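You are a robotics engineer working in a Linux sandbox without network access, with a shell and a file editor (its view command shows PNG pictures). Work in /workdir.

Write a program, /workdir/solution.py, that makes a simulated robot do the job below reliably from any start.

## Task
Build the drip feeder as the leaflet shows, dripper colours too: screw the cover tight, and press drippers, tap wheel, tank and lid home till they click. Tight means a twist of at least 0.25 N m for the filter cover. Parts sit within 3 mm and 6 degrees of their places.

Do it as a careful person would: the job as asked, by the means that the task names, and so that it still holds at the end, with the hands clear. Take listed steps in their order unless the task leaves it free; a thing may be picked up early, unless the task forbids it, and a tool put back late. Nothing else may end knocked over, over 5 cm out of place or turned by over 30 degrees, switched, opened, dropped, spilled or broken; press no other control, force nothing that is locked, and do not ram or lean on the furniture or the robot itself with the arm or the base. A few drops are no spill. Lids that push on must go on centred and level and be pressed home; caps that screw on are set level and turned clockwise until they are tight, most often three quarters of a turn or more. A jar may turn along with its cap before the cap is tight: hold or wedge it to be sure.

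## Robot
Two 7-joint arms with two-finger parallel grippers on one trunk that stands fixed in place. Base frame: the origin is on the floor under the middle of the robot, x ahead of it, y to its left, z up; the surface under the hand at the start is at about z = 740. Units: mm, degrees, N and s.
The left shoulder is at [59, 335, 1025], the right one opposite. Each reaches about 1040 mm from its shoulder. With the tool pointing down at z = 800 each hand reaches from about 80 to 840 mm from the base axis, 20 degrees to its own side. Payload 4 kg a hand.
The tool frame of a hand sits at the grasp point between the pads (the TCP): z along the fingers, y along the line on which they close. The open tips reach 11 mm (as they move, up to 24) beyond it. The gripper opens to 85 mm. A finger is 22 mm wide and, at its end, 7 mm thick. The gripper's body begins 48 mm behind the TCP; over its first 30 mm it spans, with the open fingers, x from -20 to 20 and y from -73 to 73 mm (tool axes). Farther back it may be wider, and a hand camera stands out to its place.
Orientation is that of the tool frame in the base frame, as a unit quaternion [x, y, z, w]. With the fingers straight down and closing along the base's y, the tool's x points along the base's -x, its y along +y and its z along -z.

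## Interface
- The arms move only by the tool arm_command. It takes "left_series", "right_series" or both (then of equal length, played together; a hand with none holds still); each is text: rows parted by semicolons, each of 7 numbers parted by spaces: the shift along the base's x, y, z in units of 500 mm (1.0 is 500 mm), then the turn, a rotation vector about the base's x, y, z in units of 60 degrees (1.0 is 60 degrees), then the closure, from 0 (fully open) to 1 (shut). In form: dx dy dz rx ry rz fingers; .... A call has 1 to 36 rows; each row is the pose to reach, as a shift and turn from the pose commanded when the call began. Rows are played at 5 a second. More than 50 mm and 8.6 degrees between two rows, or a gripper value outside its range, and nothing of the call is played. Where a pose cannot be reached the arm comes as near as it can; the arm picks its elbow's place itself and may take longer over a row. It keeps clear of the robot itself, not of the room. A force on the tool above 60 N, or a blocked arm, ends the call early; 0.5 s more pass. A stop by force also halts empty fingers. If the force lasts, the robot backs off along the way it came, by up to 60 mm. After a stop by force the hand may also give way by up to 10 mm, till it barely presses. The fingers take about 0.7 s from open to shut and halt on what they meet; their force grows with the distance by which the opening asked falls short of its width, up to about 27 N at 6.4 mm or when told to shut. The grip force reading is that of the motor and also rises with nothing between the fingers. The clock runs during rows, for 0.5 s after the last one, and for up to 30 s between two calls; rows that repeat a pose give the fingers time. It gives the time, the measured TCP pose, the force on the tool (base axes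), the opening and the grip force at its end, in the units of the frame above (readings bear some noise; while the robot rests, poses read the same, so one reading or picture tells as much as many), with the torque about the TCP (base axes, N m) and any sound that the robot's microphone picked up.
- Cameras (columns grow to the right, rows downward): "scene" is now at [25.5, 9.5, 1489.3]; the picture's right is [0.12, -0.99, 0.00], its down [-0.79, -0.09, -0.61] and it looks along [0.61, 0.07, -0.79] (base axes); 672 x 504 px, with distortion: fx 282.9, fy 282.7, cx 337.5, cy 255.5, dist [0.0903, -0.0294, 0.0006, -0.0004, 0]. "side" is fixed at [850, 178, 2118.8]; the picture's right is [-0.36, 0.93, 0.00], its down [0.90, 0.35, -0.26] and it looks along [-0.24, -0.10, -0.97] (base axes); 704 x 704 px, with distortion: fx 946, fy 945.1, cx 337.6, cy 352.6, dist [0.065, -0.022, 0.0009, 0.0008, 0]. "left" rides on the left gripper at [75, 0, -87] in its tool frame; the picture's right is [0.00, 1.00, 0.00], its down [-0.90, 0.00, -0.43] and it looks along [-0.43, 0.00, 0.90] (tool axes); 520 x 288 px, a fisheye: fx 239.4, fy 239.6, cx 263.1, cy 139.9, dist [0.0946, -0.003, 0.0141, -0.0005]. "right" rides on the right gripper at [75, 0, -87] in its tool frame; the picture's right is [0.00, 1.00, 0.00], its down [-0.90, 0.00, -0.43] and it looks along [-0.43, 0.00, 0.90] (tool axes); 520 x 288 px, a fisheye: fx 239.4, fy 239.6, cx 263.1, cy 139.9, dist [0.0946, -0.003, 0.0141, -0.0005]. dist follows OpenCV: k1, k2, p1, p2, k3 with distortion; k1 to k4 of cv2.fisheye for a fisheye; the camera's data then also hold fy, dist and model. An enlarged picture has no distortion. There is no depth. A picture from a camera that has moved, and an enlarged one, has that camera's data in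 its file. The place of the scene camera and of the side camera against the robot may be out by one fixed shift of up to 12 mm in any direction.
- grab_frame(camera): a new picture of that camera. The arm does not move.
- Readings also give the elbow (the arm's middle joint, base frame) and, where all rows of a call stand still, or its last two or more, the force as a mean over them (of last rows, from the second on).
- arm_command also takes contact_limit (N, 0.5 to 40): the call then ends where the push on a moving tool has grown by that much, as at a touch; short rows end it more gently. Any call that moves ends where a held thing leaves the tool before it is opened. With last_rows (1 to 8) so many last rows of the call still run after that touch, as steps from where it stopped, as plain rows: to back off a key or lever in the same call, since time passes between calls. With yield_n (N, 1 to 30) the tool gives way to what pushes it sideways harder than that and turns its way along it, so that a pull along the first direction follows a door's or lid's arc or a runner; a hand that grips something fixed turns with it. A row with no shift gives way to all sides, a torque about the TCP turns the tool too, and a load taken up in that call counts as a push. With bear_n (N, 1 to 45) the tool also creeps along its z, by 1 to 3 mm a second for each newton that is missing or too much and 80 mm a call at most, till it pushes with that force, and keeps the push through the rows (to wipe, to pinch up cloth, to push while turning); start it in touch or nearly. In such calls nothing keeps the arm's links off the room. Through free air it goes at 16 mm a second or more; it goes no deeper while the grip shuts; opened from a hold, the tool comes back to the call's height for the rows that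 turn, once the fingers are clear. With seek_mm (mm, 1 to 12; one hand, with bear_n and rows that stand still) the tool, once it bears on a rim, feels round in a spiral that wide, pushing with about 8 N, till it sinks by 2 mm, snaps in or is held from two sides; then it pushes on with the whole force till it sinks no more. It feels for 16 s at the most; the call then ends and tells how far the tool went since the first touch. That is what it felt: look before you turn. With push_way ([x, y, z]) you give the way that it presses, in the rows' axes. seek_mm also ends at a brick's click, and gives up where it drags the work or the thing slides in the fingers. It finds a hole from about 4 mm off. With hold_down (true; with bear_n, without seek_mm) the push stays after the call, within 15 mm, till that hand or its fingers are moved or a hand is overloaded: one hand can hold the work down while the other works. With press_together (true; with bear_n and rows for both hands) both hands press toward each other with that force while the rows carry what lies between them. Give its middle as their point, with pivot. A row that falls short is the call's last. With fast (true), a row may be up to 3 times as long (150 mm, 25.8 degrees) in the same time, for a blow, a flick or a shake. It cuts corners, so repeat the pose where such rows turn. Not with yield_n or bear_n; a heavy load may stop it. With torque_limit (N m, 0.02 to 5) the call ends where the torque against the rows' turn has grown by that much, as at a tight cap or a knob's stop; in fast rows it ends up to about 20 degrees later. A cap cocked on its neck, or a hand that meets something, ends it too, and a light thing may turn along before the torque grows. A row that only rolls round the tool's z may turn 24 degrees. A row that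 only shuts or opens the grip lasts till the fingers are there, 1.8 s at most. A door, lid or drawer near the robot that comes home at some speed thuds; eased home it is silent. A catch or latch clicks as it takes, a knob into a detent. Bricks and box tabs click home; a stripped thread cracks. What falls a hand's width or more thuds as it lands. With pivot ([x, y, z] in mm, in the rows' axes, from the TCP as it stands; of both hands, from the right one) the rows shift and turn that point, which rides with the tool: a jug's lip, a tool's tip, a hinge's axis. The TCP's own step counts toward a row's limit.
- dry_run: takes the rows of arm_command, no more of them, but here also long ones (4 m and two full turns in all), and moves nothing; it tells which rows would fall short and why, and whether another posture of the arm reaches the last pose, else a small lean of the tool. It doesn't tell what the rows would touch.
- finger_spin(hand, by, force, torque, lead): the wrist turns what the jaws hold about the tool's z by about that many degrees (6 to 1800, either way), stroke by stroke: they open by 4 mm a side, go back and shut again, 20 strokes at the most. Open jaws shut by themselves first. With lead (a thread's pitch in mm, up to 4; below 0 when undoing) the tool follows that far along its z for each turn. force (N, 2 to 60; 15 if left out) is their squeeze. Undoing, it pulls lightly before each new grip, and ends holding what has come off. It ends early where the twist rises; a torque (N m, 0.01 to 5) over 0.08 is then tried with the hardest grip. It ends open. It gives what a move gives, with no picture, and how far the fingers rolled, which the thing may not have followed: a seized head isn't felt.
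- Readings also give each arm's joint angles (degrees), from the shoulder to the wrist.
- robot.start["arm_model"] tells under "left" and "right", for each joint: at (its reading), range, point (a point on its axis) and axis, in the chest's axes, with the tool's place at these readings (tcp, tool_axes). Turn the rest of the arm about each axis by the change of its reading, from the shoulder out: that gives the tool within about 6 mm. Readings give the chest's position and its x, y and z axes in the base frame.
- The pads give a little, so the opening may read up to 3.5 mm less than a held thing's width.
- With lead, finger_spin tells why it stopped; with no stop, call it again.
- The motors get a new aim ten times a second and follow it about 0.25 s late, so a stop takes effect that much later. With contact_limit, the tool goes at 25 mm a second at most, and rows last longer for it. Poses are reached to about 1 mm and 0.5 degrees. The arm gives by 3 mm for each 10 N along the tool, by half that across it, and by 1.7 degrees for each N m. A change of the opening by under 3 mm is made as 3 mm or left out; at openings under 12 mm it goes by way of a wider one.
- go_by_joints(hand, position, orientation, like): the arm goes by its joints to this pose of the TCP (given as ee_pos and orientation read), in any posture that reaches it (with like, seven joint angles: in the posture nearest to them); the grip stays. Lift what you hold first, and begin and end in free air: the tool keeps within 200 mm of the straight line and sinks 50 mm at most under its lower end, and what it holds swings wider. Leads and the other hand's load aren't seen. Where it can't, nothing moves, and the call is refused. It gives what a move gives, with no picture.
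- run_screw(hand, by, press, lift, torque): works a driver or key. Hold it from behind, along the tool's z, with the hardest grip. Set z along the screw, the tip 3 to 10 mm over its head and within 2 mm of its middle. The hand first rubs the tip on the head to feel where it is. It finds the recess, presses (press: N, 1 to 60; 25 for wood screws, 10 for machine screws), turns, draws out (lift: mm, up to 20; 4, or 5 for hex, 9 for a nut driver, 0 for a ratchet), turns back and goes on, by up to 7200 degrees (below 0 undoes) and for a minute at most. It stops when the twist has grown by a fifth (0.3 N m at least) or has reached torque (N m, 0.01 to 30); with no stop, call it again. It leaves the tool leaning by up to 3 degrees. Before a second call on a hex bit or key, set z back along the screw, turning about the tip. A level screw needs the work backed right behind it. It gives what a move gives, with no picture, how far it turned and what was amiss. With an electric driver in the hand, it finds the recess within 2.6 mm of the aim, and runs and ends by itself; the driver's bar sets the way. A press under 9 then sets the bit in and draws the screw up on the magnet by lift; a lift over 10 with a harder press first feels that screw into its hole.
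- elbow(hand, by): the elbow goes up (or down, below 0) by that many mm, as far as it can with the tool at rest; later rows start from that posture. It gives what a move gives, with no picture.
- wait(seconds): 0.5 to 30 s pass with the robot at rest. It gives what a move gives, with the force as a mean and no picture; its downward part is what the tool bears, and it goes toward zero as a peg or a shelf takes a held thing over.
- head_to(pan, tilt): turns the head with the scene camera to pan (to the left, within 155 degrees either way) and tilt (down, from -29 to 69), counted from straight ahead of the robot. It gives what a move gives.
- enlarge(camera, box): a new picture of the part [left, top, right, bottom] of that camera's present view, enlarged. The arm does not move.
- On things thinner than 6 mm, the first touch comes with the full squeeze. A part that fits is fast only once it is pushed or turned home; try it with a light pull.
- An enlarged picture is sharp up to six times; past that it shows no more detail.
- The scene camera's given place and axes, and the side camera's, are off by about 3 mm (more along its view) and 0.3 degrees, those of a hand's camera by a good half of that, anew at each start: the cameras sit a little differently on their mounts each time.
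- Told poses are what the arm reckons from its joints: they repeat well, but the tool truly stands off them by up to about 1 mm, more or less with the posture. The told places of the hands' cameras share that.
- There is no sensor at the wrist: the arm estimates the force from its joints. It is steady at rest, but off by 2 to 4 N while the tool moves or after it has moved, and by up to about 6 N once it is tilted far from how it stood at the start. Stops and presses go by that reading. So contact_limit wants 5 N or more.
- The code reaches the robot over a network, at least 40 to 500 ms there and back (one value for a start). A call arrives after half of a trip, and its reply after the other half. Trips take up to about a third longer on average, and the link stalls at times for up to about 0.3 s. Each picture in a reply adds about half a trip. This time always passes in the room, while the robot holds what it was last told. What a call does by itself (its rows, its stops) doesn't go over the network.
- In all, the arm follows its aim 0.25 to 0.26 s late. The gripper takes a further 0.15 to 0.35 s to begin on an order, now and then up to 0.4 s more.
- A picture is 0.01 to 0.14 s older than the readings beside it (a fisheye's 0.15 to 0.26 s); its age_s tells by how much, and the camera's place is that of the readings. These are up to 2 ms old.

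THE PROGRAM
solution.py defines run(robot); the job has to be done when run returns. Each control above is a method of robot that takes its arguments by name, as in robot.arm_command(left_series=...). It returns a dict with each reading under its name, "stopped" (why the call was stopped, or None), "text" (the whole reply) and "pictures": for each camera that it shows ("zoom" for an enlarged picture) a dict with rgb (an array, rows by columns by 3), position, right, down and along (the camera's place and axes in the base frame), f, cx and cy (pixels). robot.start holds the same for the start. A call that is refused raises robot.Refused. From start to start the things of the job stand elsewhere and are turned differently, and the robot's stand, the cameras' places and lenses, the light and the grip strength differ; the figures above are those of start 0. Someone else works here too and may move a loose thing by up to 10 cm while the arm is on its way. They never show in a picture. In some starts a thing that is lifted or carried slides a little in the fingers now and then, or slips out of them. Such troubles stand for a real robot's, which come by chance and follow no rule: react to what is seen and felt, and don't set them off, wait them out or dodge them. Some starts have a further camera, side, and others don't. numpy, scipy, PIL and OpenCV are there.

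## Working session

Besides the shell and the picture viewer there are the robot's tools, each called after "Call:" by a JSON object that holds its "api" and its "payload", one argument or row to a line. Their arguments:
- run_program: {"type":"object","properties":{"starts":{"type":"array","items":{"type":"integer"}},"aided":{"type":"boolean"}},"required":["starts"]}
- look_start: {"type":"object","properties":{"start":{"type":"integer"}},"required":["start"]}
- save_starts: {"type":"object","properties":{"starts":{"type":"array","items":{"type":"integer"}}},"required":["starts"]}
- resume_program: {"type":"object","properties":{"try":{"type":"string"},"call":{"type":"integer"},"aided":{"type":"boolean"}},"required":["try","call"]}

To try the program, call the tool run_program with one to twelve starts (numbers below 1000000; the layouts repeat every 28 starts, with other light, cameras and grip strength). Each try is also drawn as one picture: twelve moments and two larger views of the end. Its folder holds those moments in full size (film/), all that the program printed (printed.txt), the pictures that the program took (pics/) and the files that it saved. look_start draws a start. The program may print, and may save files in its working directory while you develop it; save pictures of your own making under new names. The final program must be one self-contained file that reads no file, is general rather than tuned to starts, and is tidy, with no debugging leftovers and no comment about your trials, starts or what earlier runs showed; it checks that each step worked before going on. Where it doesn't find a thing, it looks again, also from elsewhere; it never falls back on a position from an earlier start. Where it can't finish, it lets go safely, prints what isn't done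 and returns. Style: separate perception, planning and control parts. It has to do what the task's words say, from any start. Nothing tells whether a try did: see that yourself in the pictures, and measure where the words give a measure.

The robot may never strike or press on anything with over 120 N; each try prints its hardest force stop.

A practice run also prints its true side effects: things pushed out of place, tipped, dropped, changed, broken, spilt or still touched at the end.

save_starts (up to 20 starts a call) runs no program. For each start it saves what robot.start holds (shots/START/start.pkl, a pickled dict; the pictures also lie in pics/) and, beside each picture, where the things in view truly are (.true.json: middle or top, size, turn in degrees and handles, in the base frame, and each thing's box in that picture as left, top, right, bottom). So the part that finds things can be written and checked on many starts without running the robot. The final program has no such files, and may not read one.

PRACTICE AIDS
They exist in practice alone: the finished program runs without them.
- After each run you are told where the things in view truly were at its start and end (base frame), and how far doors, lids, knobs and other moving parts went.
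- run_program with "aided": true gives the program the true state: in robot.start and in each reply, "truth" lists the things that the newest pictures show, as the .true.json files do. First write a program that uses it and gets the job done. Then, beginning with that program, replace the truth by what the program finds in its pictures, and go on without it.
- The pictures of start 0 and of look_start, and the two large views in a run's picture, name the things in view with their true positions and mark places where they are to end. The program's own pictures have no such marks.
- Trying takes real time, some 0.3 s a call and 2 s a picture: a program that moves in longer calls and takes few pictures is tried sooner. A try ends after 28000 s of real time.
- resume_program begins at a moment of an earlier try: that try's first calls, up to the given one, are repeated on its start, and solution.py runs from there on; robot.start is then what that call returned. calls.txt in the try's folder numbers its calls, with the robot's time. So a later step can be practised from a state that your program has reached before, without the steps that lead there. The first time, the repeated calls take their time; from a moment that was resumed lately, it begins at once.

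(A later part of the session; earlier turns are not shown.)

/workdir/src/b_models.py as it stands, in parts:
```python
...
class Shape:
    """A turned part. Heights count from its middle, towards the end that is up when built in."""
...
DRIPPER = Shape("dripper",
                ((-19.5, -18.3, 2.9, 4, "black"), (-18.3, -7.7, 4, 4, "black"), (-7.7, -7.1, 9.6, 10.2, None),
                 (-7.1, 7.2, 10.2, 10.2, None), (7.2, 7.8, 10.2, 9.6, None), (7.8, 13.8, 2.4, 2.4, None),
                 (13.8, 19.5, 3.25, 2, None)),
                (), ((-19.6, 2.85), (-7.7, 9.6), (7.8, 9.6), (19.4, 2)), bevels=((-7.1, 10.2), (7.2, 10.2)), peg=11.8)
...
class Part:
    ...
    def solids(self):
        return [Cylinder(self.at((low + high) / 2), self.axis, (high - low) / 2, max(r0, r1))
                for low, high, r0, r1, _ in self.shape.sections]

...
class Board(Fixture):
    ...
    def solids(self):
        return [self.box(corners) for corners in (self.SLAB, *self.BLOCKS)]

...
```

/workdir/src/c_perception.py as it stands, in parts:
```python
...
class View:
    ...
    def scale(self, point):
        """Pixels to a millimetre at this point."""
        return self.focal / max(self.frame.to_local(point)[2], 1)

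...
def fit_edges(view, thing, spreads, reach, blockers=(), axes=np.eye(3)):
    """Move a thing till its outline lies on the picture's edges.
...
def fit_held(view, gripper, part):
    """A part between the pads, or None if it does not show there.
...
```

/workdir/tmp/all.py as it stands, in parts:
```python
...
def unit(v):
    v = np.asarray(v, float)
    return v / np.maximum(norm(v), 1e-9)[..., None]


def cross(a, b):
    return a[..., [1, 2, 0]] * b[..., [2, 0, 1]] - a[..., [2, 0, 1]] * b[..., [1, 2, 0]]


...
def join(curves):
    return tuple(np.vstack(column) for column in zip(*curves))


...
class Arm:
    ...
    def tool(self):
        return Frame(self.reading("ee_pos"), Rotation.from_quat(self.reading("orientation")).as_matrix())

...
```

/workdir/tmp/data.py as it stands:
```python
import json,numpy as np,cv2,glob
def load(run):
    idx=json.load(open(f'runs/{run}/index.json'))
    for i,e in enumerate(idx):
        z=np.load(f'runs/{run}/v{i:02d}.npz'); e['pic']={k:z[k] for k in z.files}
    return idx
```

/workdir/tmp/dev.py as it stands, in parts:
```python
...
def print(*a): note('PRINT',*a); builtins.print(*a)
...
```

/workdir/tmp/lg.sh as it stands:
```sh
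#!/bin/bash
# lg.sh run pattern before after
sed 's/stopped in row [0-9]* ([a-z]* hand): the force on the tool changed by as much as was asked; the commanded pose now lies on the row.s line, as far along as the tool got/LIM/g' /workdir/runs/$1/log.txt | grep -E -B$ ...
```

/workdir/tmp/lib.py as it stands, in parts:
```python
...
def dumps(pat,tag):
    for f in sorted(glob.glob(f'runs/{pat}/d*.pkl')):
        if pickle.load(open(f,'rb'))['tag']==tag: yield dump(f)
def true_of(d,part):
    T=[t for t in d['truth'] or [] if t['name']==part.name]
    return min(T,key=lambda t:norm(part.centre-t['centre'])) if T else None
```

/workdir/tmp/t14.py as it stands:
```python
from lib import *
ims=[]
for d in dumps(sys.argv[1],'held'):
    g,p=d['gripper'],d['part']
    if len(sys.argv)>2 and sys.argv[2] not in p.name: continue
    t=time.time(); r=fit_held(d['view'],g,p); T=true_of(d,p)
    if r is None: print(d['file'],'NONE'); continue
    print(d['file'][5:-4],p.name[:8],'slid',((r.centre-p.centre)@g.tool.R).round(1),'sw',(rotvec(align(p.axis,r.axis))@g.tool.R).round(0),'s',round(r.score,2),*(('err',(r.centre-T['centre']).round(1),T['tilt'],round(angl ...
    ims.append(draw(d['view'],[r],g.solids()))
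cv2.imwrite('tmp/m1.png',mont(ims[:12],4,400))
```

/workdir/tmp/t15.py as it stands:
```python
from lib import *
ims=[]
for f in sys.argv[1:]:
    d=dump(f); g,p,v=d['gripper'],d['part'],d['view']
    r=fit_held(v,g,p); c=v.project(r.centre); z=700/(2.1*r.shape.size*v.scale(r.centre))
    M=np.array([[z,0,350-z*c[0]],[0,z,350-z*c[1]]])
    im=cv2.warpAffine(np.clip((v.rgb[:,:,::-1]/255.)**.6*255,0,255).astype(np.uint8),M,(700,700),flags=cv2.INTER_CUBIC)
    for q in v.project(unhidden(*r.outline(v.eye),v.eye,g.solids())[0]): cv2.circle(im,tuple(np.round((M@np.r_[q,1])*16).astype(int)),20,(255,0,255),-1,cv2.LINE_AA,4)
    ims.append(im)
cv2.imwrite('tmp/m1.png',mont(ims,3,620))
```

View /workdir/tmp/m1.png

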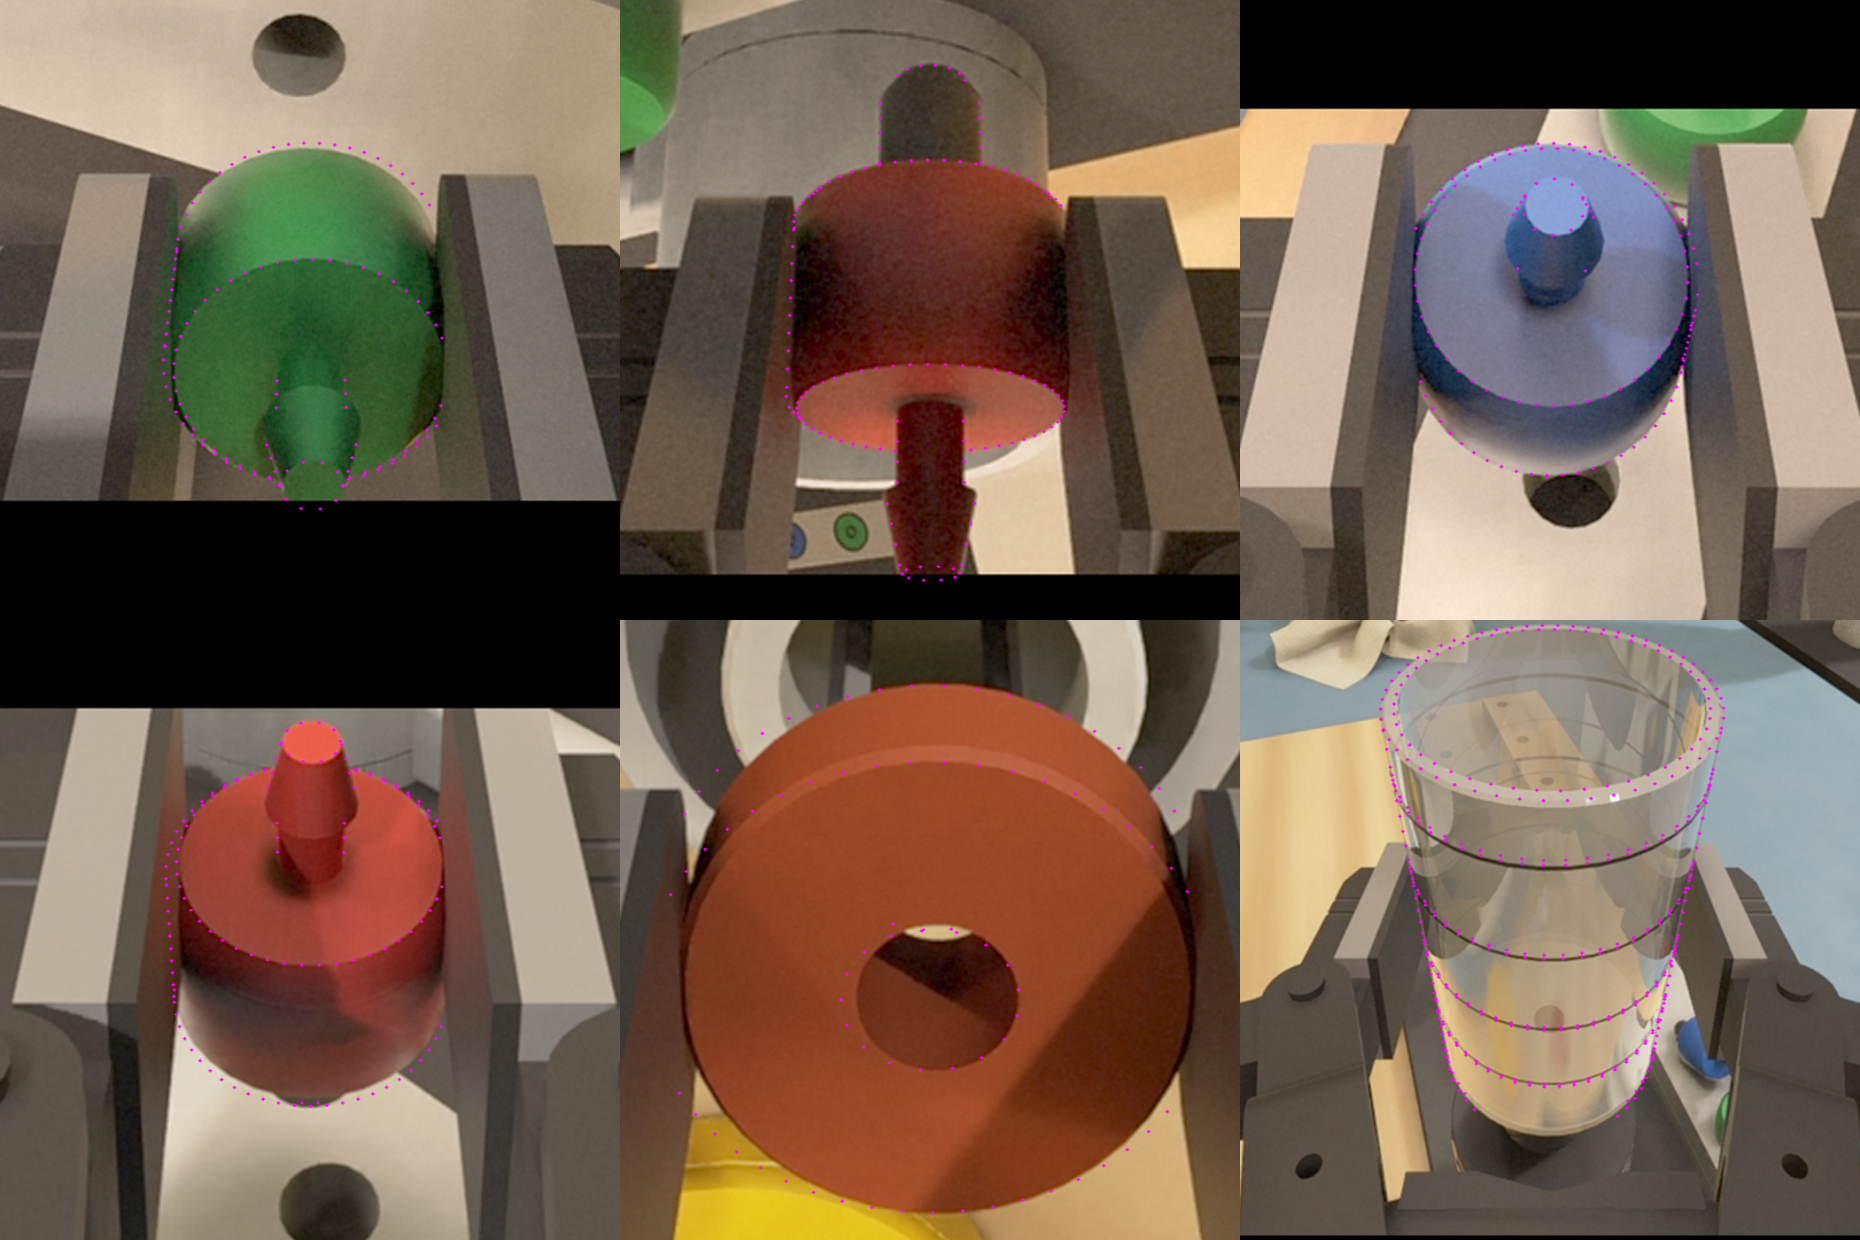

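```bash
cd /workdir && export OMP_NUM_THREADS=1 OPENBLAS_NUM_THREADS=1 && python3 tmp/t14.py '011_start*' dripper; python3 tmp/t15.py 011_start4/d002 011_start4/d008 011_start4/d013 011_start4/d023 011_start14/d010 011_start14/d020
```

```text
011_start14/d002 red drip slid [ 0.3 -0.4  0.2] sw [ 0. -0.  0.] s 0.78 err [0.7 0.6 1. ] 0 1 0.1
011_start14/d003 red drip slid [0.  0.2 0. ] sw [-0.  2. -0.] s 0.76 err [ 0.9 -0.6  0.2] 3 2 0.1
011_start14/d007 red drip slid [ 0.1 -0.5  0.1] sw [-0. -0. -0.] s 0.81 err [ 0.3 -0.3  1. ] 1 1 0.1
011_start14/d008 red drip slid [-0.2  0.1 -0.1] sw [-0.  2. -0.] s 0.73 err [ 1.6 -0.3 -1.2] 3 2 0.1
011_start14/d010 green dr slid [-0.9 -1.  -0.7] sw [-0. -1. -0.] s 0.65 err [-1.9  0.6  1.6] 1 1 0.1
011_start14/d011 green dr slid [-0.2 -0.  -0.1] sw [0. 2. 0.] s 0.66 err [ 1.7  1.1 -2.7] 2 1 0.1
011_start14/d013 blue dri slid [ 0.1 -0.4  0.1] sw [-0. -1. -0.] s 0.64 err [-0.7  0.9  1.3] 3 1 0.1
011_start14/d014 blue dri slid [0.3 0.3 0.3] sw [0. 2. 0.] s 0.82 err [0.5 0.5 0.6] 3 2 0.1
011_start14/d020 blue dri slid [ 0.2 -0.5  0.2] sw [-0. -2. -0.] s 0.56 err [0.2 1.5 5.2] 2 2 0.1
011_start14/d021 blue dri slid [0.1 0.3 0.1] sw [0. 0. 0.] s 0.66 err [-0.5 -0.1 -2.4] 1 0 0.1
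011_start4/d002 green dr slid [-0.   0.7 -0. ] sw [ 0. -1.  0.] s 0.85 err [-2.   1.7 -0. ] 3 1 0.1
011_start4/d003 green dr slid [-0.1 -0.  -0.1] sw [ 0. -2. -0.] s 0.77 err [ 0.5  1.8 -1.4] 2 2 0.1
011_start4/d005 red drip slid [-0.6  0.3 -0.4] sw [-0. -1.  0.] s 0.82 err [-0.2  0.3 -1.1] 1 1 0.1
011_start4/d006 red drip slid [ 0.4 -0.1  0.2] sw [-0. -1.  0.] s 0.81 err [-0.1  0.4 -1. ] 1 1 0.1
011_start4/d008 blue dri slid [ 0.2 -0.3  0.2] sw [0. 1. 0.] s 0.58 err [-0.6  0.7  1.8] 2 1 0.1
011_start4/d009 blue dri slid [ 2.5 -0.2 -3.9] sw [ 0. -1.  0.] s 0.58 err [-0.1  1.7  0.8] 1 1 0.4
011_start4/d013 red drip slid [-1.   0.7 -0.8] sw [ 0. -1.  0.] s 0.71 err [-0.2 -0.4  0.4] 0 1 0.1
011_start4/d014 red drip slid [0. 0. 0.] sw [-0.  2. -0.] s 0.67 err [ 1.3  1.2 -2. ] 2 2 0.1
011_start4/d017 green dr slid [-0.9  0.3 -0.6] sw [-0. -0. -0.] s 0.63 err [0.5 0.8 4.3] 1 1 0.1
011_start4/d018 green dr slid [-0.3 -0.1 -0.2] sw [ 0. -1.  0.] s 0.75 err [ 0.5  0.3 -0.8] 0 1 0.1
011_start4/d023 blue dri slid [-0.3 -0.4 -0.3] sw [-0. -0. -0.] s 0.53 err [ 0.1 -0.1  1.6] 1 0 0.3
011_start4/d024 blue dri slid [ 1.7 -0.3 -1.5] sw [-0.  1. -0.] s 0.54 err [0.2 0.7 0.3] 2 1 0.3
```

View /workdir/tmp/m1.png

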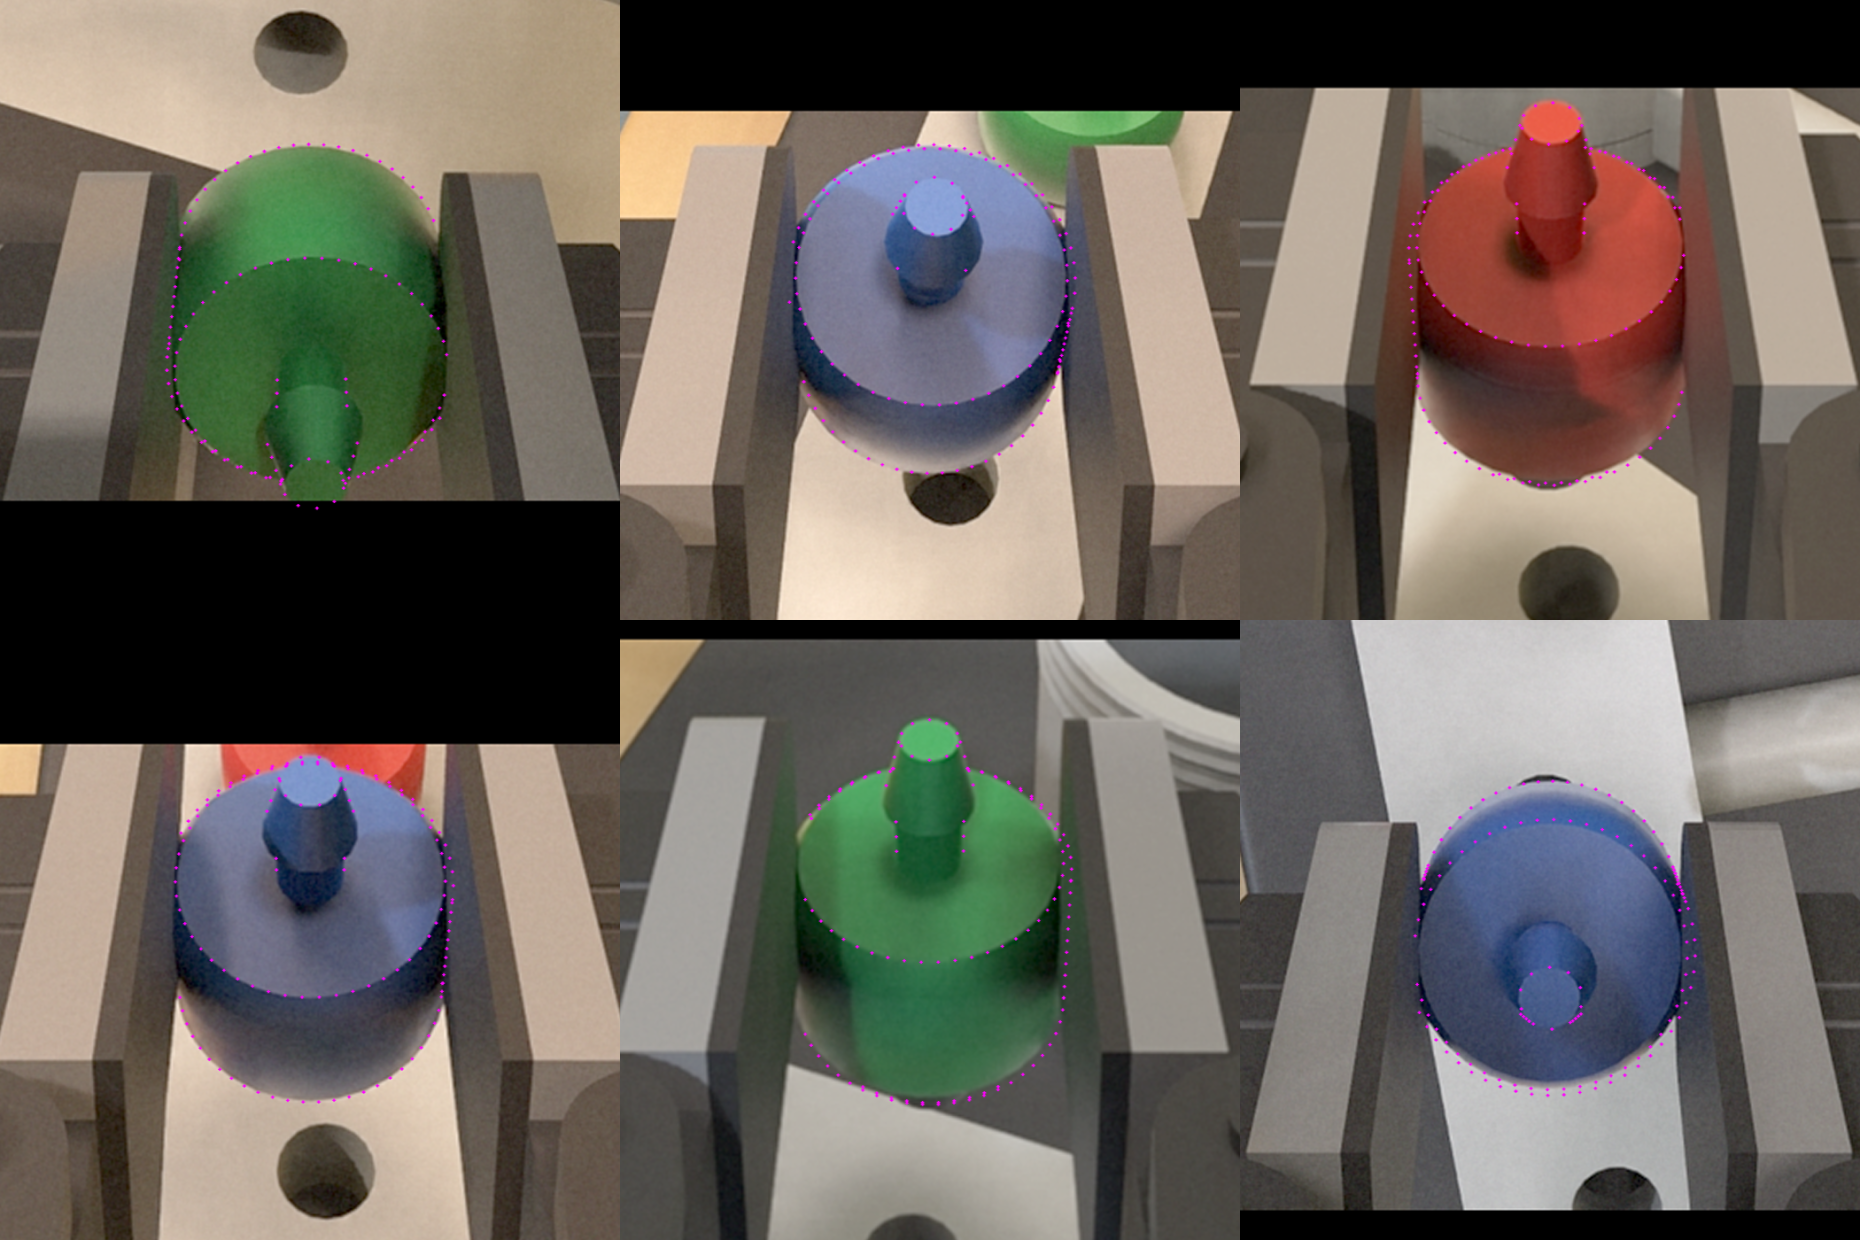

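```bash
cd /workdir && tmp/lg.sh 011_start14 'd19 again' 4 16 220; tmp/lg.sh 011_start4 'd16 again' 4 14 220
```

```text
  #144 t319 l 19 p [379.6 559.8 999.9] F [-0.5  0.2 -0.9] Tz 0.08 o 59.6 g 0.1
 d18 survey 8/8 17s [77, 72, 85, 74, 71, 59, 81, 52]
== blue dripper fit right c2.6 at [ 411.7 -164.1  752.8] ax [ 0.3  0.  -0.9] mid [-0.1 -0.  22.4] open 37.0 z [-0.2 -0.6 -0.8] gz [ 0.1  0.3 -0.9] 2.5s
  #152 t347 r 14 p [ 428.1 -105.4  821.8] F [0.4 0.9 1.2] Tz 0.32 o 36.7 g 0.1
 d19 again blue dripper moved [2.2 5.2 1.2] ax [0.22, 0.83, 0.51] s 0.92 err [1.9 5.1 2. ] tilt 60/59
  #154 t350 r 3 p [ 419.8 -127.   793. ] F [-0.5  1.3  1.7] Tz 0.21 o 36.7 g 0.1
  #155 t352 r 7 contact_limit=8 p [ 415.7 -145.3  771.8] F [1.3 1.5 0.6] Tz 0.15 o 36.7 g 0.0
  #156 t354 r 3 p [ 415.7 -145.   772. ] F [1.6 1.4 0.6] Tz 0.12 o 20.4 g 37.5
  #157 t356 r 4 p [ 415.3 -144.8  817.1] F [ 1.   0.8 -0.1] Tz 0.11 o 20.4 g 37.8
  #159 t360 r 11 p [567.2 -58.1 849.4] F [-0.1 -1.2 -2.2] Tz 0.04 o 20.4 g 37.2
 d20 held slid [-4.3 -0.4  6. ] swung [-0.6 -2.  -0.2] s 0.69 err [-0.1 -0.7 -1.9] tilt 2/2
  mate shift [0.2 0.9 0. ]
  #161 t362 r 2 p [566.6 -57.7 841.6] F [-0.4 -1.2 -0.4] Tz 0.08 o 20.4 g 37.1
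 d21 held slid [-0.3  0.2  0.5] swung [0.6 0.3 0.2] s 0.8 err [-0.6 -0.2 -2.9] tilt 1/1
  mate shift [0.4 0.9 0. ]
  #163 t364 r 2 p [567.2 -56.6 839.8] F [-1.1 -0.4 -0.3] Tz 0.06 o 20.4 g 37.9
  #164 t367 r 11 contact_limit=6 p [567.  -57.5 829.4] F [ 1.2 -1.  -0.3] Tz 0.06 o 20.4 g 37.7 STOP LIM LIM
touch [ 0.  -0.5  6.3]
  #165 t369 r 8 bear_n=25 push_way=[0, 0, -1] p [566.7 -57.6 819. ] F [-9.5 -7.1 25.9] Tz -0.1 o 20.4 g 37.4 heard: snap
pressed [-0.3 -0.6 -4.1]
  #166 t372 r 3 p [567.1 -57.7 818.3] F [ 0.1  0.2 -0.5] Tz -0.05 o 27.2 g 0.1
== green dripper fit left c4.3 at [ 450.3 -404.8  752.1] ax [ 0.7 -0.  -0.7] mid [-3.6  0.  23.9] open 37.0 z [ 0.5 -0.5 -0.7] gz [-0.5 -0.5 -0.7] 1.8s
  #131 t261 r 11 p [ 380.3 -561.   999.8] F [0.9 1.8 0.1] Tz -0.16 o 55.2 g 0.1
  #133 t267 l 21 p [649.  -19.  878.9] F [ 1.5 -0.3 -1. ] Tz -0.12 o 37.2 g 0.0
  #134 t271 l 12 p [ 401.  -358.1  816.1] F [ 1.9  1.9 -0.1] Tz -0.26 o 37.2 g 0.1
 d16 again green dripper moved [-2.3  3.1 -2.2] ax [-0.71, 0.7, 0.01] s 0.56 err [-2.   4.2 -0.1] tilt 90/90
  #136 t273 l 3 p [ 422.5 -375.8  786.9] F [1.2 2.5 0.4] Tz -0.14 o 37.2 g 0.1
  #137 t276 l 7 contact_limit=8 p [ 436.2 -390.5  766.7] F [ 1.2  1.  -1.6] Tz -0.1 o 37.2 g 0.0
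  #138 t278 l 3 p [ 435.7 -390.4  767.1] F [ 1.1  1.6 -1.8] Tz -0.14 o 20.4 g 44.0
  #139 t279 l 4 p [ 436.2 -390.7  812.3] F [ 1.5  1.2 -1.6] Tz -0.24 o 20.4 g 44.1
  #141 t284 l 19 p [529.  -77.4 844.5] F [ 0.1 -0.2  2. ] Tz 0.17 o 20.4 g 43.8
 d17 held slid [-3.3  0.4  3.3] swung [0.  0.1 0. ] s 0.71 err [-0.3  0.2 -0.1] tilt 1/1
  mate shift [ 1.4 -1.   0. ]
  #143 t286 l 2 p [531.3 -79.  835.8] F [0.2 1.3 2.2] Tz 0.3 o 20.4 g 44.1
 d18 held slid [-1.   0.   1.7] swung [-0.3  0.2 -0.3] s 0.84 err [-0.3 -0.2 -2.7] tilt 0/0
  mate shift [ 1.3 -1.1  0. ]
  #145 t287 l 2 p [531.  -78.2 835.3] F [0.3 0.5 1.7] Tz 0.22 o 20.4 g 43.7
  #146 t291 l 11 contact_limit=6 p [531.1 -78.5 816.3] F [-0.6  0.   2.5] Tz 0.4 o 20.4 g 43.6 STOP LIM LIM
touch [-0.1 -0.1 -1.7]
  #147 t293 l 8 bear_n=25 push_way=[0, 0, -1] p [530.9 -78.7 815.1] F [-5.1  5.6 25.2] Tz 0.35 o 20.4 g 43.2 heard: snap
```

```bash
cd /workdir && export OMP_NUM_THREADS=1 OPENBLAS_NUM_THREADS=1 && cat > tmp/t16.py <<'E'
from lib import *
D=[d for d in dumps('011_start*','held') if d['part'].shape is DRIPPER]
def shape(rf,rb,hb,bev=True):
    return Shape("dripper",((-19.5,-18.3,2.9,4,"black"),(-18.3,-7.7,4,4,"black"),(-7.7,-hb,rf,rb,None),(-hb,hb,rb,rb,None),(hb,7.8,rb,rf,None),(7.8,13.8,2.4,2.4,None),(13.8,19.5,3.25,2,None)),
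      (),((-19.6,2.85),(-7.7,rf),(7.8,rf),(19.4,2)),bevels=((-hb,rb),(hb,rb)) if bev else (),peg=11.8)
for args in [(9.6,10.2,7.15),(9.6,10.2,7.15,False),(9.7,10.2,7.15),(9.5,10.2,7.15),(9.6,10.0,7.15),(9.6,10.35,7.0),(9.6,10.5,6.5),(9.6,10.5,5.5)]:
    S=shape(*args); E=[];U=[]
    for d in D:
        v,g=d['view'],d['gripper']; T=true_of(d,d['part']); p=fit_held(v,g,d['part']); p=replace(p,shape=S)
        sight,across=unit(p.centre-v.eye),g.tool.R[:,1]; axes=np.array([cross(across,sight),across,sight]).T
        for _ in range(2): f=fit_edges(v,p,(2,1,6,1,3,1),1.0*v.scale(p.centre),g.solids(),axes); p=f.thing
        E.append((p.centre-T['centre'])@axes); U.append(f.support)
    E=np.array(E); print(args,'mean',E.mean(0),'sd',E.std(0),'support',round(np.mean(U),3)); print('    ',E[:,2].round(1))
E
python3 tmp/t16.py
```

```text
(9.6, 10.2, 7.15) mean [ 0.54 -0.01 -0.28] sd [0.6  0.77 0.51] support 0.891
     [-0.6 -0.9  0.  -0.3  0.3  0.5 -0.8 -0.4 -0.9  0.1 -0.1 -0.2 -0.5 -0.2 -1.  -0.7  0.7  0.6 -1.2 -0.5 -0.1 -0.1]
(9.6, 10.2, 7.15, False) mean [ 0.58 -0.   -0.94] sd [0.6  0.79 0.75] support 0.925
     [-1.  -1.4 -0.4 -0.9 -0.2  0.1 -1.4 -1.  -2.  -2.1 -0.8 -1.2 -0.5 -0.2 -1.  -1.1  0.3  0.  -2.7 -1.9 -0.7 -0.8]
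(9.7, 10.2, 7.15) mean [ 0.54 -0.01  0.18] sd [0.6  0.77 0.55] support 0.893
     [ 0.1 -0.4  0.6  0.2  0.9  1.  -0.1  0.1 -0.2  0.6  0.2  0.1 -0.3  0.2 -0.5 -0.3  1.2  1.1 -1.  -0.4  0.5  0.5]
(9.5, 10.2, 7.15) mean [ 0.56 -0.01 -0.69] sd [0.61 0.77 0.62] support 0.871
     [-1.  -1.2 -0.3 -0.4  0.2  0.5 -1.1 -0.6 -1.6 -0.5 -0.6 -0.7 -0.8 -0.5 -1.8 -1.3  0.2  0.3 -1.7 -0.9 -1.  -0.6]
(9.6, 10.0, 7.15) mean [ 0.53 -0.01 -1.23] sd [0.59 0.77 0.75] support 0.889
     [-1.5 -1.7 -0.8 -1.  -0.7 -0.4 -1.6 -1.2 -2.8 -1.2 -1.1 -1.3 -0.9 -0.5 -1.7 -1.4 -0.  -0.2 -3.4 -1.2 -1.4 -1.4]
(9.6, 10.35, 7.0) mean [ 0.58 -0.    0.32] sd [0.6  0.77 0.53] support 0.874
     [-0.  -0.3  0.8  0.5  1.   1.2 -0.1  0.3 -0.1  0.9  0.3  0.2 -0.4 -0.  -0.5  0.   1.3  1.1 -0.3  0.5  0.2  0.5]
(9.6, 10.5, 6.5) mean [ 0.55 -0.01 -0.04] sd [0.61 0.76 0.53] support 0.887
     [-0.5 -1.1  0.  -0.4  0.2  0.3 -0.9 -0.6  0.2  1.3 -0.1 -0.3 -0.5 -0.2 -0.5 -0.   0.7  0.3  0.   0.8  0.1  0.1]
(9.6, 10.5, 5.5) mean [ 0.52 -0.02 -1.19] sd [0.62 0.79 0.57] support 0.883
     [-1.5 -2.  -1.1 -1.1 -1.  -0.7 -1.8 -1.3 -1.2 -0.2 -1.2 -1.3 -0.5 -0.2 -2.2 -2.1 -0.6 -0.5 -1.8 -1.  -1.4 -1.3]
```

```bash
cd /workdir
grep -n -B6 -A3 finger_spin runs/011_start4/calls.txt | cut -c1-160; tmp/lg.sh 011_start4 'finger_spin' 12 6 250
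```

```text
287-287 533.7 s enlarge
288-288 535.6 s arm_command
289-289 535.9 s enlarge
290-290 537.6 s arm_command
291-291 539.8 s arm_command
292-292 541.4 s arm_command
293:293 605.2 s finger_spin
294-294 607.2 s arm_command
295-295 608.4 s arm_command
296-296 608.6 s enlarge
  #284 t530 l 4 p [464.5 403.6 818.3] F [ 1.5 -0.8 -0.4] Tz -0.13 o 58.5 g 44.1
  #286 t533 l 12 p [591.   56.6 866.6] F [ 1.6 -0.2  0.4] Tz -0.01 o 58.0 g 44.0
 d39 held slid [-1.3  0.3 -0.2] swung [ 0.6 -0.8 -0. ] s 0.53 err [ 0.   0.2 -0.2] tilt 0/1
  mate shift [-0.3 -0.3  0. ]
  #288 t536 l 3 p [590.3  56.  851.9] F [ 1.5 -0.6  1. ] Tz -0.13 o 58.0 g 43.8
 d40 held slid [ 0.1  0.2 -0.2] swung [-0.2  0.2 -0. ] s 0.56 err [-1.1 -0.1  0.2] tilt 1/0
  mate shift [0. 0. 0.]
  #290 t538 l 2 p [590.8  56.  848.7] F [ 0.9 -1.   1. ] Tz -0.08 o 58.0 g 44.4
  #291 t540 l 12 contact_limit=6 p [591.   55.  838.7] F [0.7 1.1 0.9] Tz 0.04 o 58.0 g 43.9 STOP LIM LIM
touch [ 0.4 -0.8  9.3]
  #292 t541 l 3 p [591.   56.1 838.7] F [ 0.6  0.2 -0.4] Tz 0.02 o 65.2 g 0.1
released [0.4 0.3 9.3]
  #293 t605 l finger_spin by=720 force=40 torque=0.4 lead=3 p [592.6  55.5 834.5] F [ 1.8 -0.9  0.7] Tz 0.02 o 72.0 g 0.2 fingers rolled: 720.0 strokes: 5
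  #294 t607 l 6 p [592.7  55.4 884.3] F [ 1.4 -0.1 -0.2] Tz -0.08 o 65.2 g 0.1
  #295 t608 l 2 p [592.7  55.3 884.1] F [ 1.6 -0.2 -0.2] Tz -0.09 o 65.2 g 0.1
seated [ 0.3 -1.   1.6] [0. 0. 1.] 0.72
== feed tank fit left c2.8 at [709.3 240.4 776.5] ax [ 1.   0.  -0.2] mid [-9.7 -0.  18.5] open 70.0 z [-0.1 -0.5 -0.8] gz [-0.3 -0.9 -0.2] 0.5s
  #298 t615 l 21 p [717.9 274.2 851.2] F [ 0.6 -0.4  1.1] Tz 0.07 o 70.0 g 0.0
  #299 t616 l 4 p [726.3 289.5 849.2] F [1.2 0.8 0.4] Tz 0.03 o 70.0 g 0.1
```

```bash
cd /workdir && cat > solution.py <<'E'
import numpy as np
def run(robot):
    log=open('log.txt','w')
    def show(r):
        print(' | '.join(l for l in r['text'].split('\n') if l.strip() and not l.startswith(('right','chest','head','left_j','left_el','truth'))),file=log,flush=True)
        t=robot.grab_frame(camera='scene')['truth']
        print('   ',[(x['name'],x['centre'],x['yaw'],x['tilt']) for x in t if x['name'] in('filter cover','feeder base','plywood board','orange seal')],file=log,flush=True)
    for i in range(4):
        r=robot.finger_spin(hand='left',by=432,force=40,torque=0.4,lead=3); show(r)
        if 'rolled: 432' not in r['text']: break
    r=robot.finger_spin(hand='left',by=100,force=40,torque=0.4,lead=3); show(r)
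    r=robot.finger_spin(hand='left',by=100,force=60,torque=0.6,lead=3); show(r)
E
```

```text
(no output)
```

Call:
{"api": "resume_program", "payload": {
  "try": "011_start4",
  "call": 293,
  "aided": true
}}

```text
start 4: the program ran to its end; ended at 676 s after 6 calls; force stops 0; side effects: none; picture: runs/012_start4/film.png
truly, at the start (base frame, mm): filter screen middle [532.0, 273.0, 776.0], turned 18.0 degrees; orange seal middle [611.0, 174.0, 756.0], turned -10.0 degrees; filter cover middle [506.0, 361.0, 772.0], turned 123.0 degrees; feed tank middle [710.0, 239.0, 777.0], turned -70.0 degrees; tank lid middle [698.0, 117.0, 763.0], turned 159.0 degrees; tap wheel middle [672.0, -309.0, 757.0], turned 26.0 degrees; red dripper middle [501.0, -356.0, 750.0], turned 64.0 degrees; green dripper middle [505.0, -180.0, 773.0], turned -90.0 degrees; blue dripper middle [590.0, -350.0, 750.0], turned 30.0 degrees; red dripper middle [438.0, -115.0, 750.0], turned 110.0 degrees; blue dripper middle [531.0, -238.0, 760.0], turned 150.0 degrees; green dripper middle [536.0, -289.0, 760.0], turned -14.0 degrees; straining cloth middle [570.0, -501.0, 760.0], its own corners [[536.0, -445.0, 741.0], [521.0, -545.0, 741.0], [592.0, -580.0, 741.0], [628.0, -405.0, 741.0]], 29% lying open; feeder base middle [557.0, 10.0, 780.0], turned -90.0 degrees; plywood board middle [590.0, 10.0, 755.0], turned -90.0 degrees; drip feeder leaflet middle [860.0, 10.0, 873.0], turned -90.0 degrees
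truly, at the end (base frame, mm): filter screen middle [590.0, 57.0, 792.0], turned 7.0 degrees; orange seal middle [590.0, 58.0, 819.0], turned -21.0 degrees; filter cover middle [590.0, 57.0, 820.0], turned 123.0 degrees; feed tank middle [710.0, 239.0, 777.0], turned -70.0 degrees; tank lid middle [698.0, 117.0, 763.0], turned 159.0 degrees; tap wheel middle [592.0, -48.0, 797.0], turned 26.0 degrees; red dripper middle [516.0, 111.0, 794.0], turned 149.0 degrees; green dripper middle [516.0, 71.0, 794.0], turned -80.0 degrees; blue dripper middle [515.0, 42.0, 798.0], turned -53.0 degrees; red dripper middle [517.0, -9.0, 794.0], turned 108.0 degrees; blue dripper middle [518.0, -49.0, 794.0], turned -142.0 degrees; green dripper middle [518.0, -89.0, 794.0], turned 54.0 degrees; feeder base middle [556.0, 11.0, 780.0], turned -89.0 degrees; plywood board middle [590.0, 10.0, 755.0], turned -90.0 degrees; drip feeder leaflet middle [860.0, 10.0, 873.0], turned -90.0 degrees; straining cloth middle [570.0, -501.0, 760.0], its own corners [[536.0, -445.0, 741.0], [521.0, -545.0, 741.0], [592.0, -580.0, 741.0], [628.0, -405.0, 741.0]], 29% lying open
```

```bash
cd /workdir && cat runs/012_start4/log.txt | cut -c1-600; ls runs/012_start4 runs/012_start4/film
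```

```text
time: 648.3 | left_ee_pos: [591.7, 55.8, 832.6] | left_orientation: [-0.56, 0.829, 0.006, 0.004] | left_wrist_force: [1.2, -0.7, 0.1] | left_mean force: [1.41, -1.13, 0.03] | left_torque: [0.24, 0.24, 0.12] | left_opening: 72.5 | left_grasp_force: 0.1 | fingers rolled: 371.0 | strokes: 4 | stopped: the twist at the wrist rose to the torque asked for
    [('orange seal', [592.0, 57.0, 819.0], -22.0, 0), ('filter cover', [592.0, 56.0, 820.0], 127.0, 0), ('feeder base', [557.0, 10.0, 780.0], -90.0, 0), ('plywood board', [590.0, 10.0, 755.0], -90.0, 0)]
time: 661.5 | left_ee_pos: [591.5, 56.1, 832.0] | left_orientation: [-0.561, 0.828, 0.007, 0.005] | left_wrist_force: [-0.1, 0.4, -0.3] | left_mean force: [-0.26, 0.77, -0.25] | left_torque: [0.09, -0.06, 0.04] | left_opening: 72.0 | left_grasp_force: 0.0 | fingers rolled: 0.0 | strokes: 2 | stopped: the twist at the wrist rose to the torque asked for
    [('orange seal', [591.0, 57.0, 819.0], -22.0, 0), ('filter cover', [591.0, 56.0, 820.0], 124.0, 0), ('feeder base', [557.0, 11.0, 780.0], -90.0, 0), ('plywood board', [590.0, 10.0, 755.0], -90.0, 0)]
time: 675.1 | left_ee_pos: [590.3, 56.5, 831.7] | left_orientation: [-0.558, 0.83, 0.009, 0.007] | left_wrist_force: [0.8, -0.9, 0.2] | left_mean force: [0.51, -0.52, 0.11] | left_torque: [0.28, 0.1, 0.02] | left_opening: 72.0 | left_grasp_force: 0.0 | fingers rolled: 0.0 | strokes: 2 | stopped: the twist at the wrist rose to the torque asked for
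    [('orange seal', [590.0, 58.0, 819.0], -21.0, 0), ('filter cover', [590.0, 57.0, 820.0], 123.0, 0), ('feeder base', [556.0, 11.0, 780.0], -89.0, 0), ('plywood board', [590.0, 10.0, 755.0], -90.0, 0)]
runs/012_start4:
calls.txt
film
film.png
log.txt
pics
printed.txt
solution.py

runs/012_start4/film:
00_0s.png
01_40s.png
02_72s.png
03_98s.png
04_129s.png
05_169s.png
06_223s.png
07_284s.png
08_361s.png
09_448s.png
10_648s.png
11_676s.png
```

```bash
cd /workdir && cat > solution.py <<'E'
import numpy as np
def run(robot):
    log=open('log.txt','w')
    def show(r):
        print(r['left_ee_pos'],r['left_orientation'],r['left_wrist_force'],r['left_torque'],r['left_grasp_force'],r['stopped'],[l for l in r['text'].split('\n') if 'heard' in l or 'rolled' in l],file=log,flush=True)
        t=robot.grab_frame(camera='scene')['truth']
        print('   ',[(x['name'][7:],x['centre'],x['yaw']) for x in t if x['name'] in('filter cover','feeder base','plywood board')],file=log,flush=True)
    r=robot.finger_spin(hand='left',by=330,force=40,torque=0.4,lead=3); show(r)
    show(robot.arm_command(left_series=';'.join(['0 0 0 0 0 0 1']*3)))
    for i in range(22):
        show(robot.arm_command(left_series=';'.join([f'0 0 0 0 0 {-4/60} 1']*3)))
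E
```

```text
(no output)
```

Call:
{"api": "resume_program", "payload": {
  "try": "011_start4",
  "call": 293,
  "aided": true
}}

```text
start 4: the program ran to its end; ended at 682 s after 48 calls; force stops 0; side effects: df cover is still touched; picture: runs/013_start4/film.png
truly, at the start (base frame, mm): filter screen middle [532.0, 273.0, 776.0], turned 18.0 degrees; orange seal middle [611.0, 174.0, 756.0], turned -10.0 degrees; filter cover middle [506.0, 361.0, 772.0], turned 123.0 degrees; feed tank middle [710.0, 239.0, 777.0], turned -70.0 degrees; tank lid middle [698.0, 117.0, 763.0], turned 159.0 degrees; tap wheel middle [672.0, -309.0, 757.0], turned 26.0 degrees; red dripper middle [501.0, -356.0, 750.0], turned 64.0 degrees; green dripper middle [505.0, -180.0, 773.0], turned -90.0 degrees; blue dripper middle [590.0, -350.0, 750.0], turned 30.0 degrees; red dripper middle [438.0, -115.0, 750.0], turned 110.0 degrees; blue dripper middle [531.0, -238.0, 760.0], turned 150.0 degrees; green dripper middle [536.0, -289.0, 760.0], turned -14.0 degrees; straining cloth middle [570.0, -501.0, 760.0], its own corners [[536.0, -445.0, 741.0], [521.0, -545.0, 741.0], [592.0, -580.0, 741.0], [628.0, -405.0, 741.0]], 29% lying open; feeder base middle [557.0, 10.0, 780.0], turned -90.0 degrees; plywood board middle [590.0, 10.0, 755.0], turned -90.0 degrees; drip feeder leaflet middle [860.0, 10.0, 873.0], turned -90.0 degrees
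truly, at the end (base frame, mm): filter cover middle [595.0, 54.0, 820.0], turned 118.0 degrees; feed tank middle [710.0, 239.0, 777.0], turned -70.0 degrees; tank lid middle [698.0, 117.0, 763.0], turned 159.0 degrees; tap wheel middle [593.0, -51.0, 797.0], turned 24.0 degrees; red dripper middle [521.0, 110.0, 794.0], turned 148.0 degrees; green dripper middle [521.0, 70.0, 794.0], turned -81.0 degrees; blue dripper middle [519.0, 41.0, 798.0], turned -55.0 degrees; red dripper middle [520.0, -10.0, 794.0], turned 107.0 degrees; blue dripper middle [519.0, -50.0, 794.0], turned -144.0 degrees; green dripper middle [519.0, -90.0, 794.0], turned 52.0 degrees; feeder base middle [559.0, 10.0, 780.0], turned -91.0 degrees; plywood board middle [590.0, 10.0, 755.0], turned -90.0 degrees; drip feeder leaflet middle [860.0, 10.0, 873.0], turned -90.0 degrees; straining cloth middle [570.0, -501.0, 760.0], its own corners [[536.0, -445.0, 741.0], [521.0, -545.0, 741.0], [592.0, -580.0, 741.0], [628.0, -405.0, 741.0]], 29% lying open
```

```bash
cd /workdir && cat runs/013_start4/log.txt | paste - - | sed 's/\[-\?0\.[0-9]*, -\?[01]\.[0-9]*, -\?0\.0[0-9]*, -\?0\.0[0-9]*\]//' | cut -c1-260
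```

```text
[592.0, 55.2, 832.9]  [1.0, -0.6, 0.6] [0.26, 0.12, 0.02] 0.1 None ['fingers rolled: 330.0']	    [('cover', [592.0, 55.0, 821.0], 172.0), ('base', [557.0, 10.0, 780.0], -90.0), (' board', [590.0, 10.0, 755.0], -90.0)]
[592.0, 55.2, 833.3]  [2.4, -1.4, 0.6] [0.33, 0.33, 0.03] 43.6 None []	    [('cover', [592.0, 55.0, 821.0], 172.0), ('base', [557.0, 10.0, 780.0], -90.0), (' board', [590.0, 10.0, 755.0], -90.0)]
[592.0, 55.2, 833.2]  [0.6, -0.8, 0.7] [0.05, -0.18, 0.05] 43.4 None []	    [('cover', [592.0, 55.0, 821.0], 168.0), ('base', [557.0, 10.0, 780.0], -90.0), (' board', [590.0, 10.0, 755.0], -90.0)]
[592.0, 55.2, 833.2]  [-1.1, 1.4, 2.8] [-0.05, -0.2, -0.14] 43.3 None []	    [('cover', [592.0, 55.0, 821.0], 164.0), ('base', [557.0, 10.0, 780.0], -90.0), (' board', [590.0, 10.0, 755.0], -90.0)]
[592.0, 55.2, 833.2]  [0.6, -0.4, 1.0] [0.21, 0.32, 0.05] 43.2 None []	    [('cover', [592.0, 55.0, 821.0], 160.0), ('base', [557.0, 10.0, 780.0], -90.0), (' board', [590.0, 10.0, 755.0], -90.0)]
[592.0, 55.2, 833.2]  [1.3, -0.1, 0.6] [0.28, 0.4, 0.06] 43.2 None []	    [('cover', [592.0, 55.0, 821.0], 156.0), ('base', [557.0, 10.0, 780.0], -90.0), (' board', [590.0, 10.0, 755.0], -90.0)]
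[592.0, 55.2, 833.1]  [2.2, -1.3, 0.1] [0.3, 0.2, 0.03] 43.6 None []	    [('cover', [592.0, 55.0, 821.0], 152.0), ('base', [557.0, 10.0, 780.0], -90.0), (' board', [590.0, 10.0, 755.0], -90.0)]
[591.9, 55.2, 833.1]  [2.0, -0.5, -0.2] [0.19, 0.27, 0.09] 43.5 None []	    [('cover', [592.0, 55.0, 820.0], 148.0), ('base', [557.0, 10.0, 780.0], -90.0), (' board', [590.0, 10.0, 755.0], -90.0)]
[591.9, 55.2, 833.1]  [1.3, -1.3, -0.1] [0.34, 0.29, 0.11] 43.5 None []	    [('cover', [592.0, 55.0, 820.0], 144.0), ('base', [557.0, 10.0, 780.0], -90.0), (' board', [590.0, 10.0, 755.0], -90.0)]
[591.9, 55.2, 833.0]  [0.9, -1.8, -0.1] [0.3, -0.16, 0.07] 43.6 None []	    [('cover', [592.0, 55.0, 820.0], 140.0), ('base', [557.0, 10.0, 780.0], -90.0), (' board', [590.0, 10.0, 755.0], -90.0)]
[591.9, 55.2, 833.0]  [-0.7, -1.1, -0.4] [0.15, -0.35, -0.02] 43.7 None []	    [('cover', [592.0, 55.0, 820.0], 137.0), ('base', [557.0, 10.0, 780.0], -90.0), (' board', [590.0, 10.0, 755.0], -90.0)]
[591.9, 55.2, 832.9]  [-1.4, 4.1, 2.7] [-1.14, -0.07, 0.15] 43.7 None []	    [('cover', [592.0, 55.0, 820.0], 133.0), ('base', [557.0, 10.0, 780.0], -90.0), (' board', [590.0, 10.0, 755.0], -90.0)]
[591.8, 55.3, 832.5]  [-0.1, 3.2, 2.5] [0.22, 0.3, 0.91] 43.2 None []	    [('cover', [592.0, 56.0, 820.0], 130.0), ('base', [557.0, 10.0, 780.0], -90.0), (' board', [590.0, 10.0, 755.0], -90.0)]
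[591.8, 55.4, 832.1]  [-0.3, 2.5, 1.6] [-0.26, 0.28, 1.12] 43.1 None []	    [('cover', [592.0, 56.0, 820.0], 127.0), ('base', [557.0, 11.0, 780.0], -90.0), (' board', [590.0, 10.0, 755.0], -90.0)]
[591.6, 55.6, 831.9]  [0.9, -4.0, 0.8] [0.92, -0.12, -0.01] 42.6 None []	    [('cover', [592.0, 56.0, 820.0], 124.0), ('base', [558.0, 11.0, 780.0], -90.0), (' board', [590.0, 10.0, 755.0], -90.0)]
[591.8, 55.3, 831.9]  [0.5, 0.8, -0.1] [-0.69, 0.31, 1.19] 44.0 None []	    [('cover', [593.0, 55.0, 820.0], 122.0), ('base', [558.0, 10.0, 780.0], -90.0), (' board', [590.0, 10.0, 755.0], -90.0)]
[592.1, 55.3, 832.0]  [1.7, -2.9, 0.0] [0.97, 0.02, 0.78] 44.2 None []	    [('cover', [593.0, 55.0, 820.0], 122.0), ('base', [558.0, 10.0, 780.0], -90.0), (' board', [590.0, 10.0, 755.0], -90.0)]
[592.3, 55.2, 832.4]  [3.5, -0.4, 0.1] [-0.52, 0.23, 0.68] 44.0 None []	    [('cover', [593.0, 55.0, 820.0], 121.0), ('base', [558.0, 10.0, 780.0], -90.0), (' board', [590.0, 10.0, 755.0], -90.0)]
[591.3, 55.5, 832.6]  [0.5, 0.9, 1.3] [0.0, 0.23, 0.85] 43.9 None []	    [('cover', [593.0, 55.0, 820.0], 121.0), ('base', [558.0, 10.0, 780.0], -90.0), (' board', [590.0, 10.0, 755.0], -90.0)]
[591.6, 55.5, 833.1]  [1.2, -0.5, -0.1] [0.25, 0.19, 0.63] 43.5 None []	    [('cover', [593.0, 55.0, 820.0], 121.0), ('base', [558.0, 10.0, 780.0], -90.0), (' board', [590.0, 10.0, 755.0], -90.0)]
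[591.7, 55.6, 833.3]  [2.9, -1.7, -0.4] [0.24, 0.3, 0.17] 43.3 None []	    [('cover', [593.0, 55.0, 820.0], 121.0), ('base', [558.0, 10.0, 780.0], -90.0), (' board', [590.0, 10.0, 755.0], -90.0)]
[591.3, 56.0, 833.2]  [-1.0, 0.5, 0.3] [0.86, -0.28, 0.97] 43.9 None []	    [('cover', [594.0, 55.0, 820.0], 120.0), ('base', [559.0, 10.0, 780.0], -90.0), (' board', [590.0, 10.0, 755.0], -90.0)]
[591.8, 55.6, 833.0]  [2.1, 0.0, 0.7] [0.35, -0.15, 1.33] 43.6 None []	    [('cover', [595.0, 54.0, 820.0], 119.0), ('base', [559.0, 10.0, 780.0], -91.0), (' board', [590.0, 10.0, 755.0], -90.0)]
[591.9, 55.9, 833.1]  [3.4, 2.2, 1.2] [-0.12, 0.49, 1.11] 43.9 None []	    [('cover', [595.0, 54.0, 820.0], 119.0), ('base', [559.0, 10.0, 780.0], -91.0), (' board', [590.0, 10.0, 755.0], -90.0)]
```

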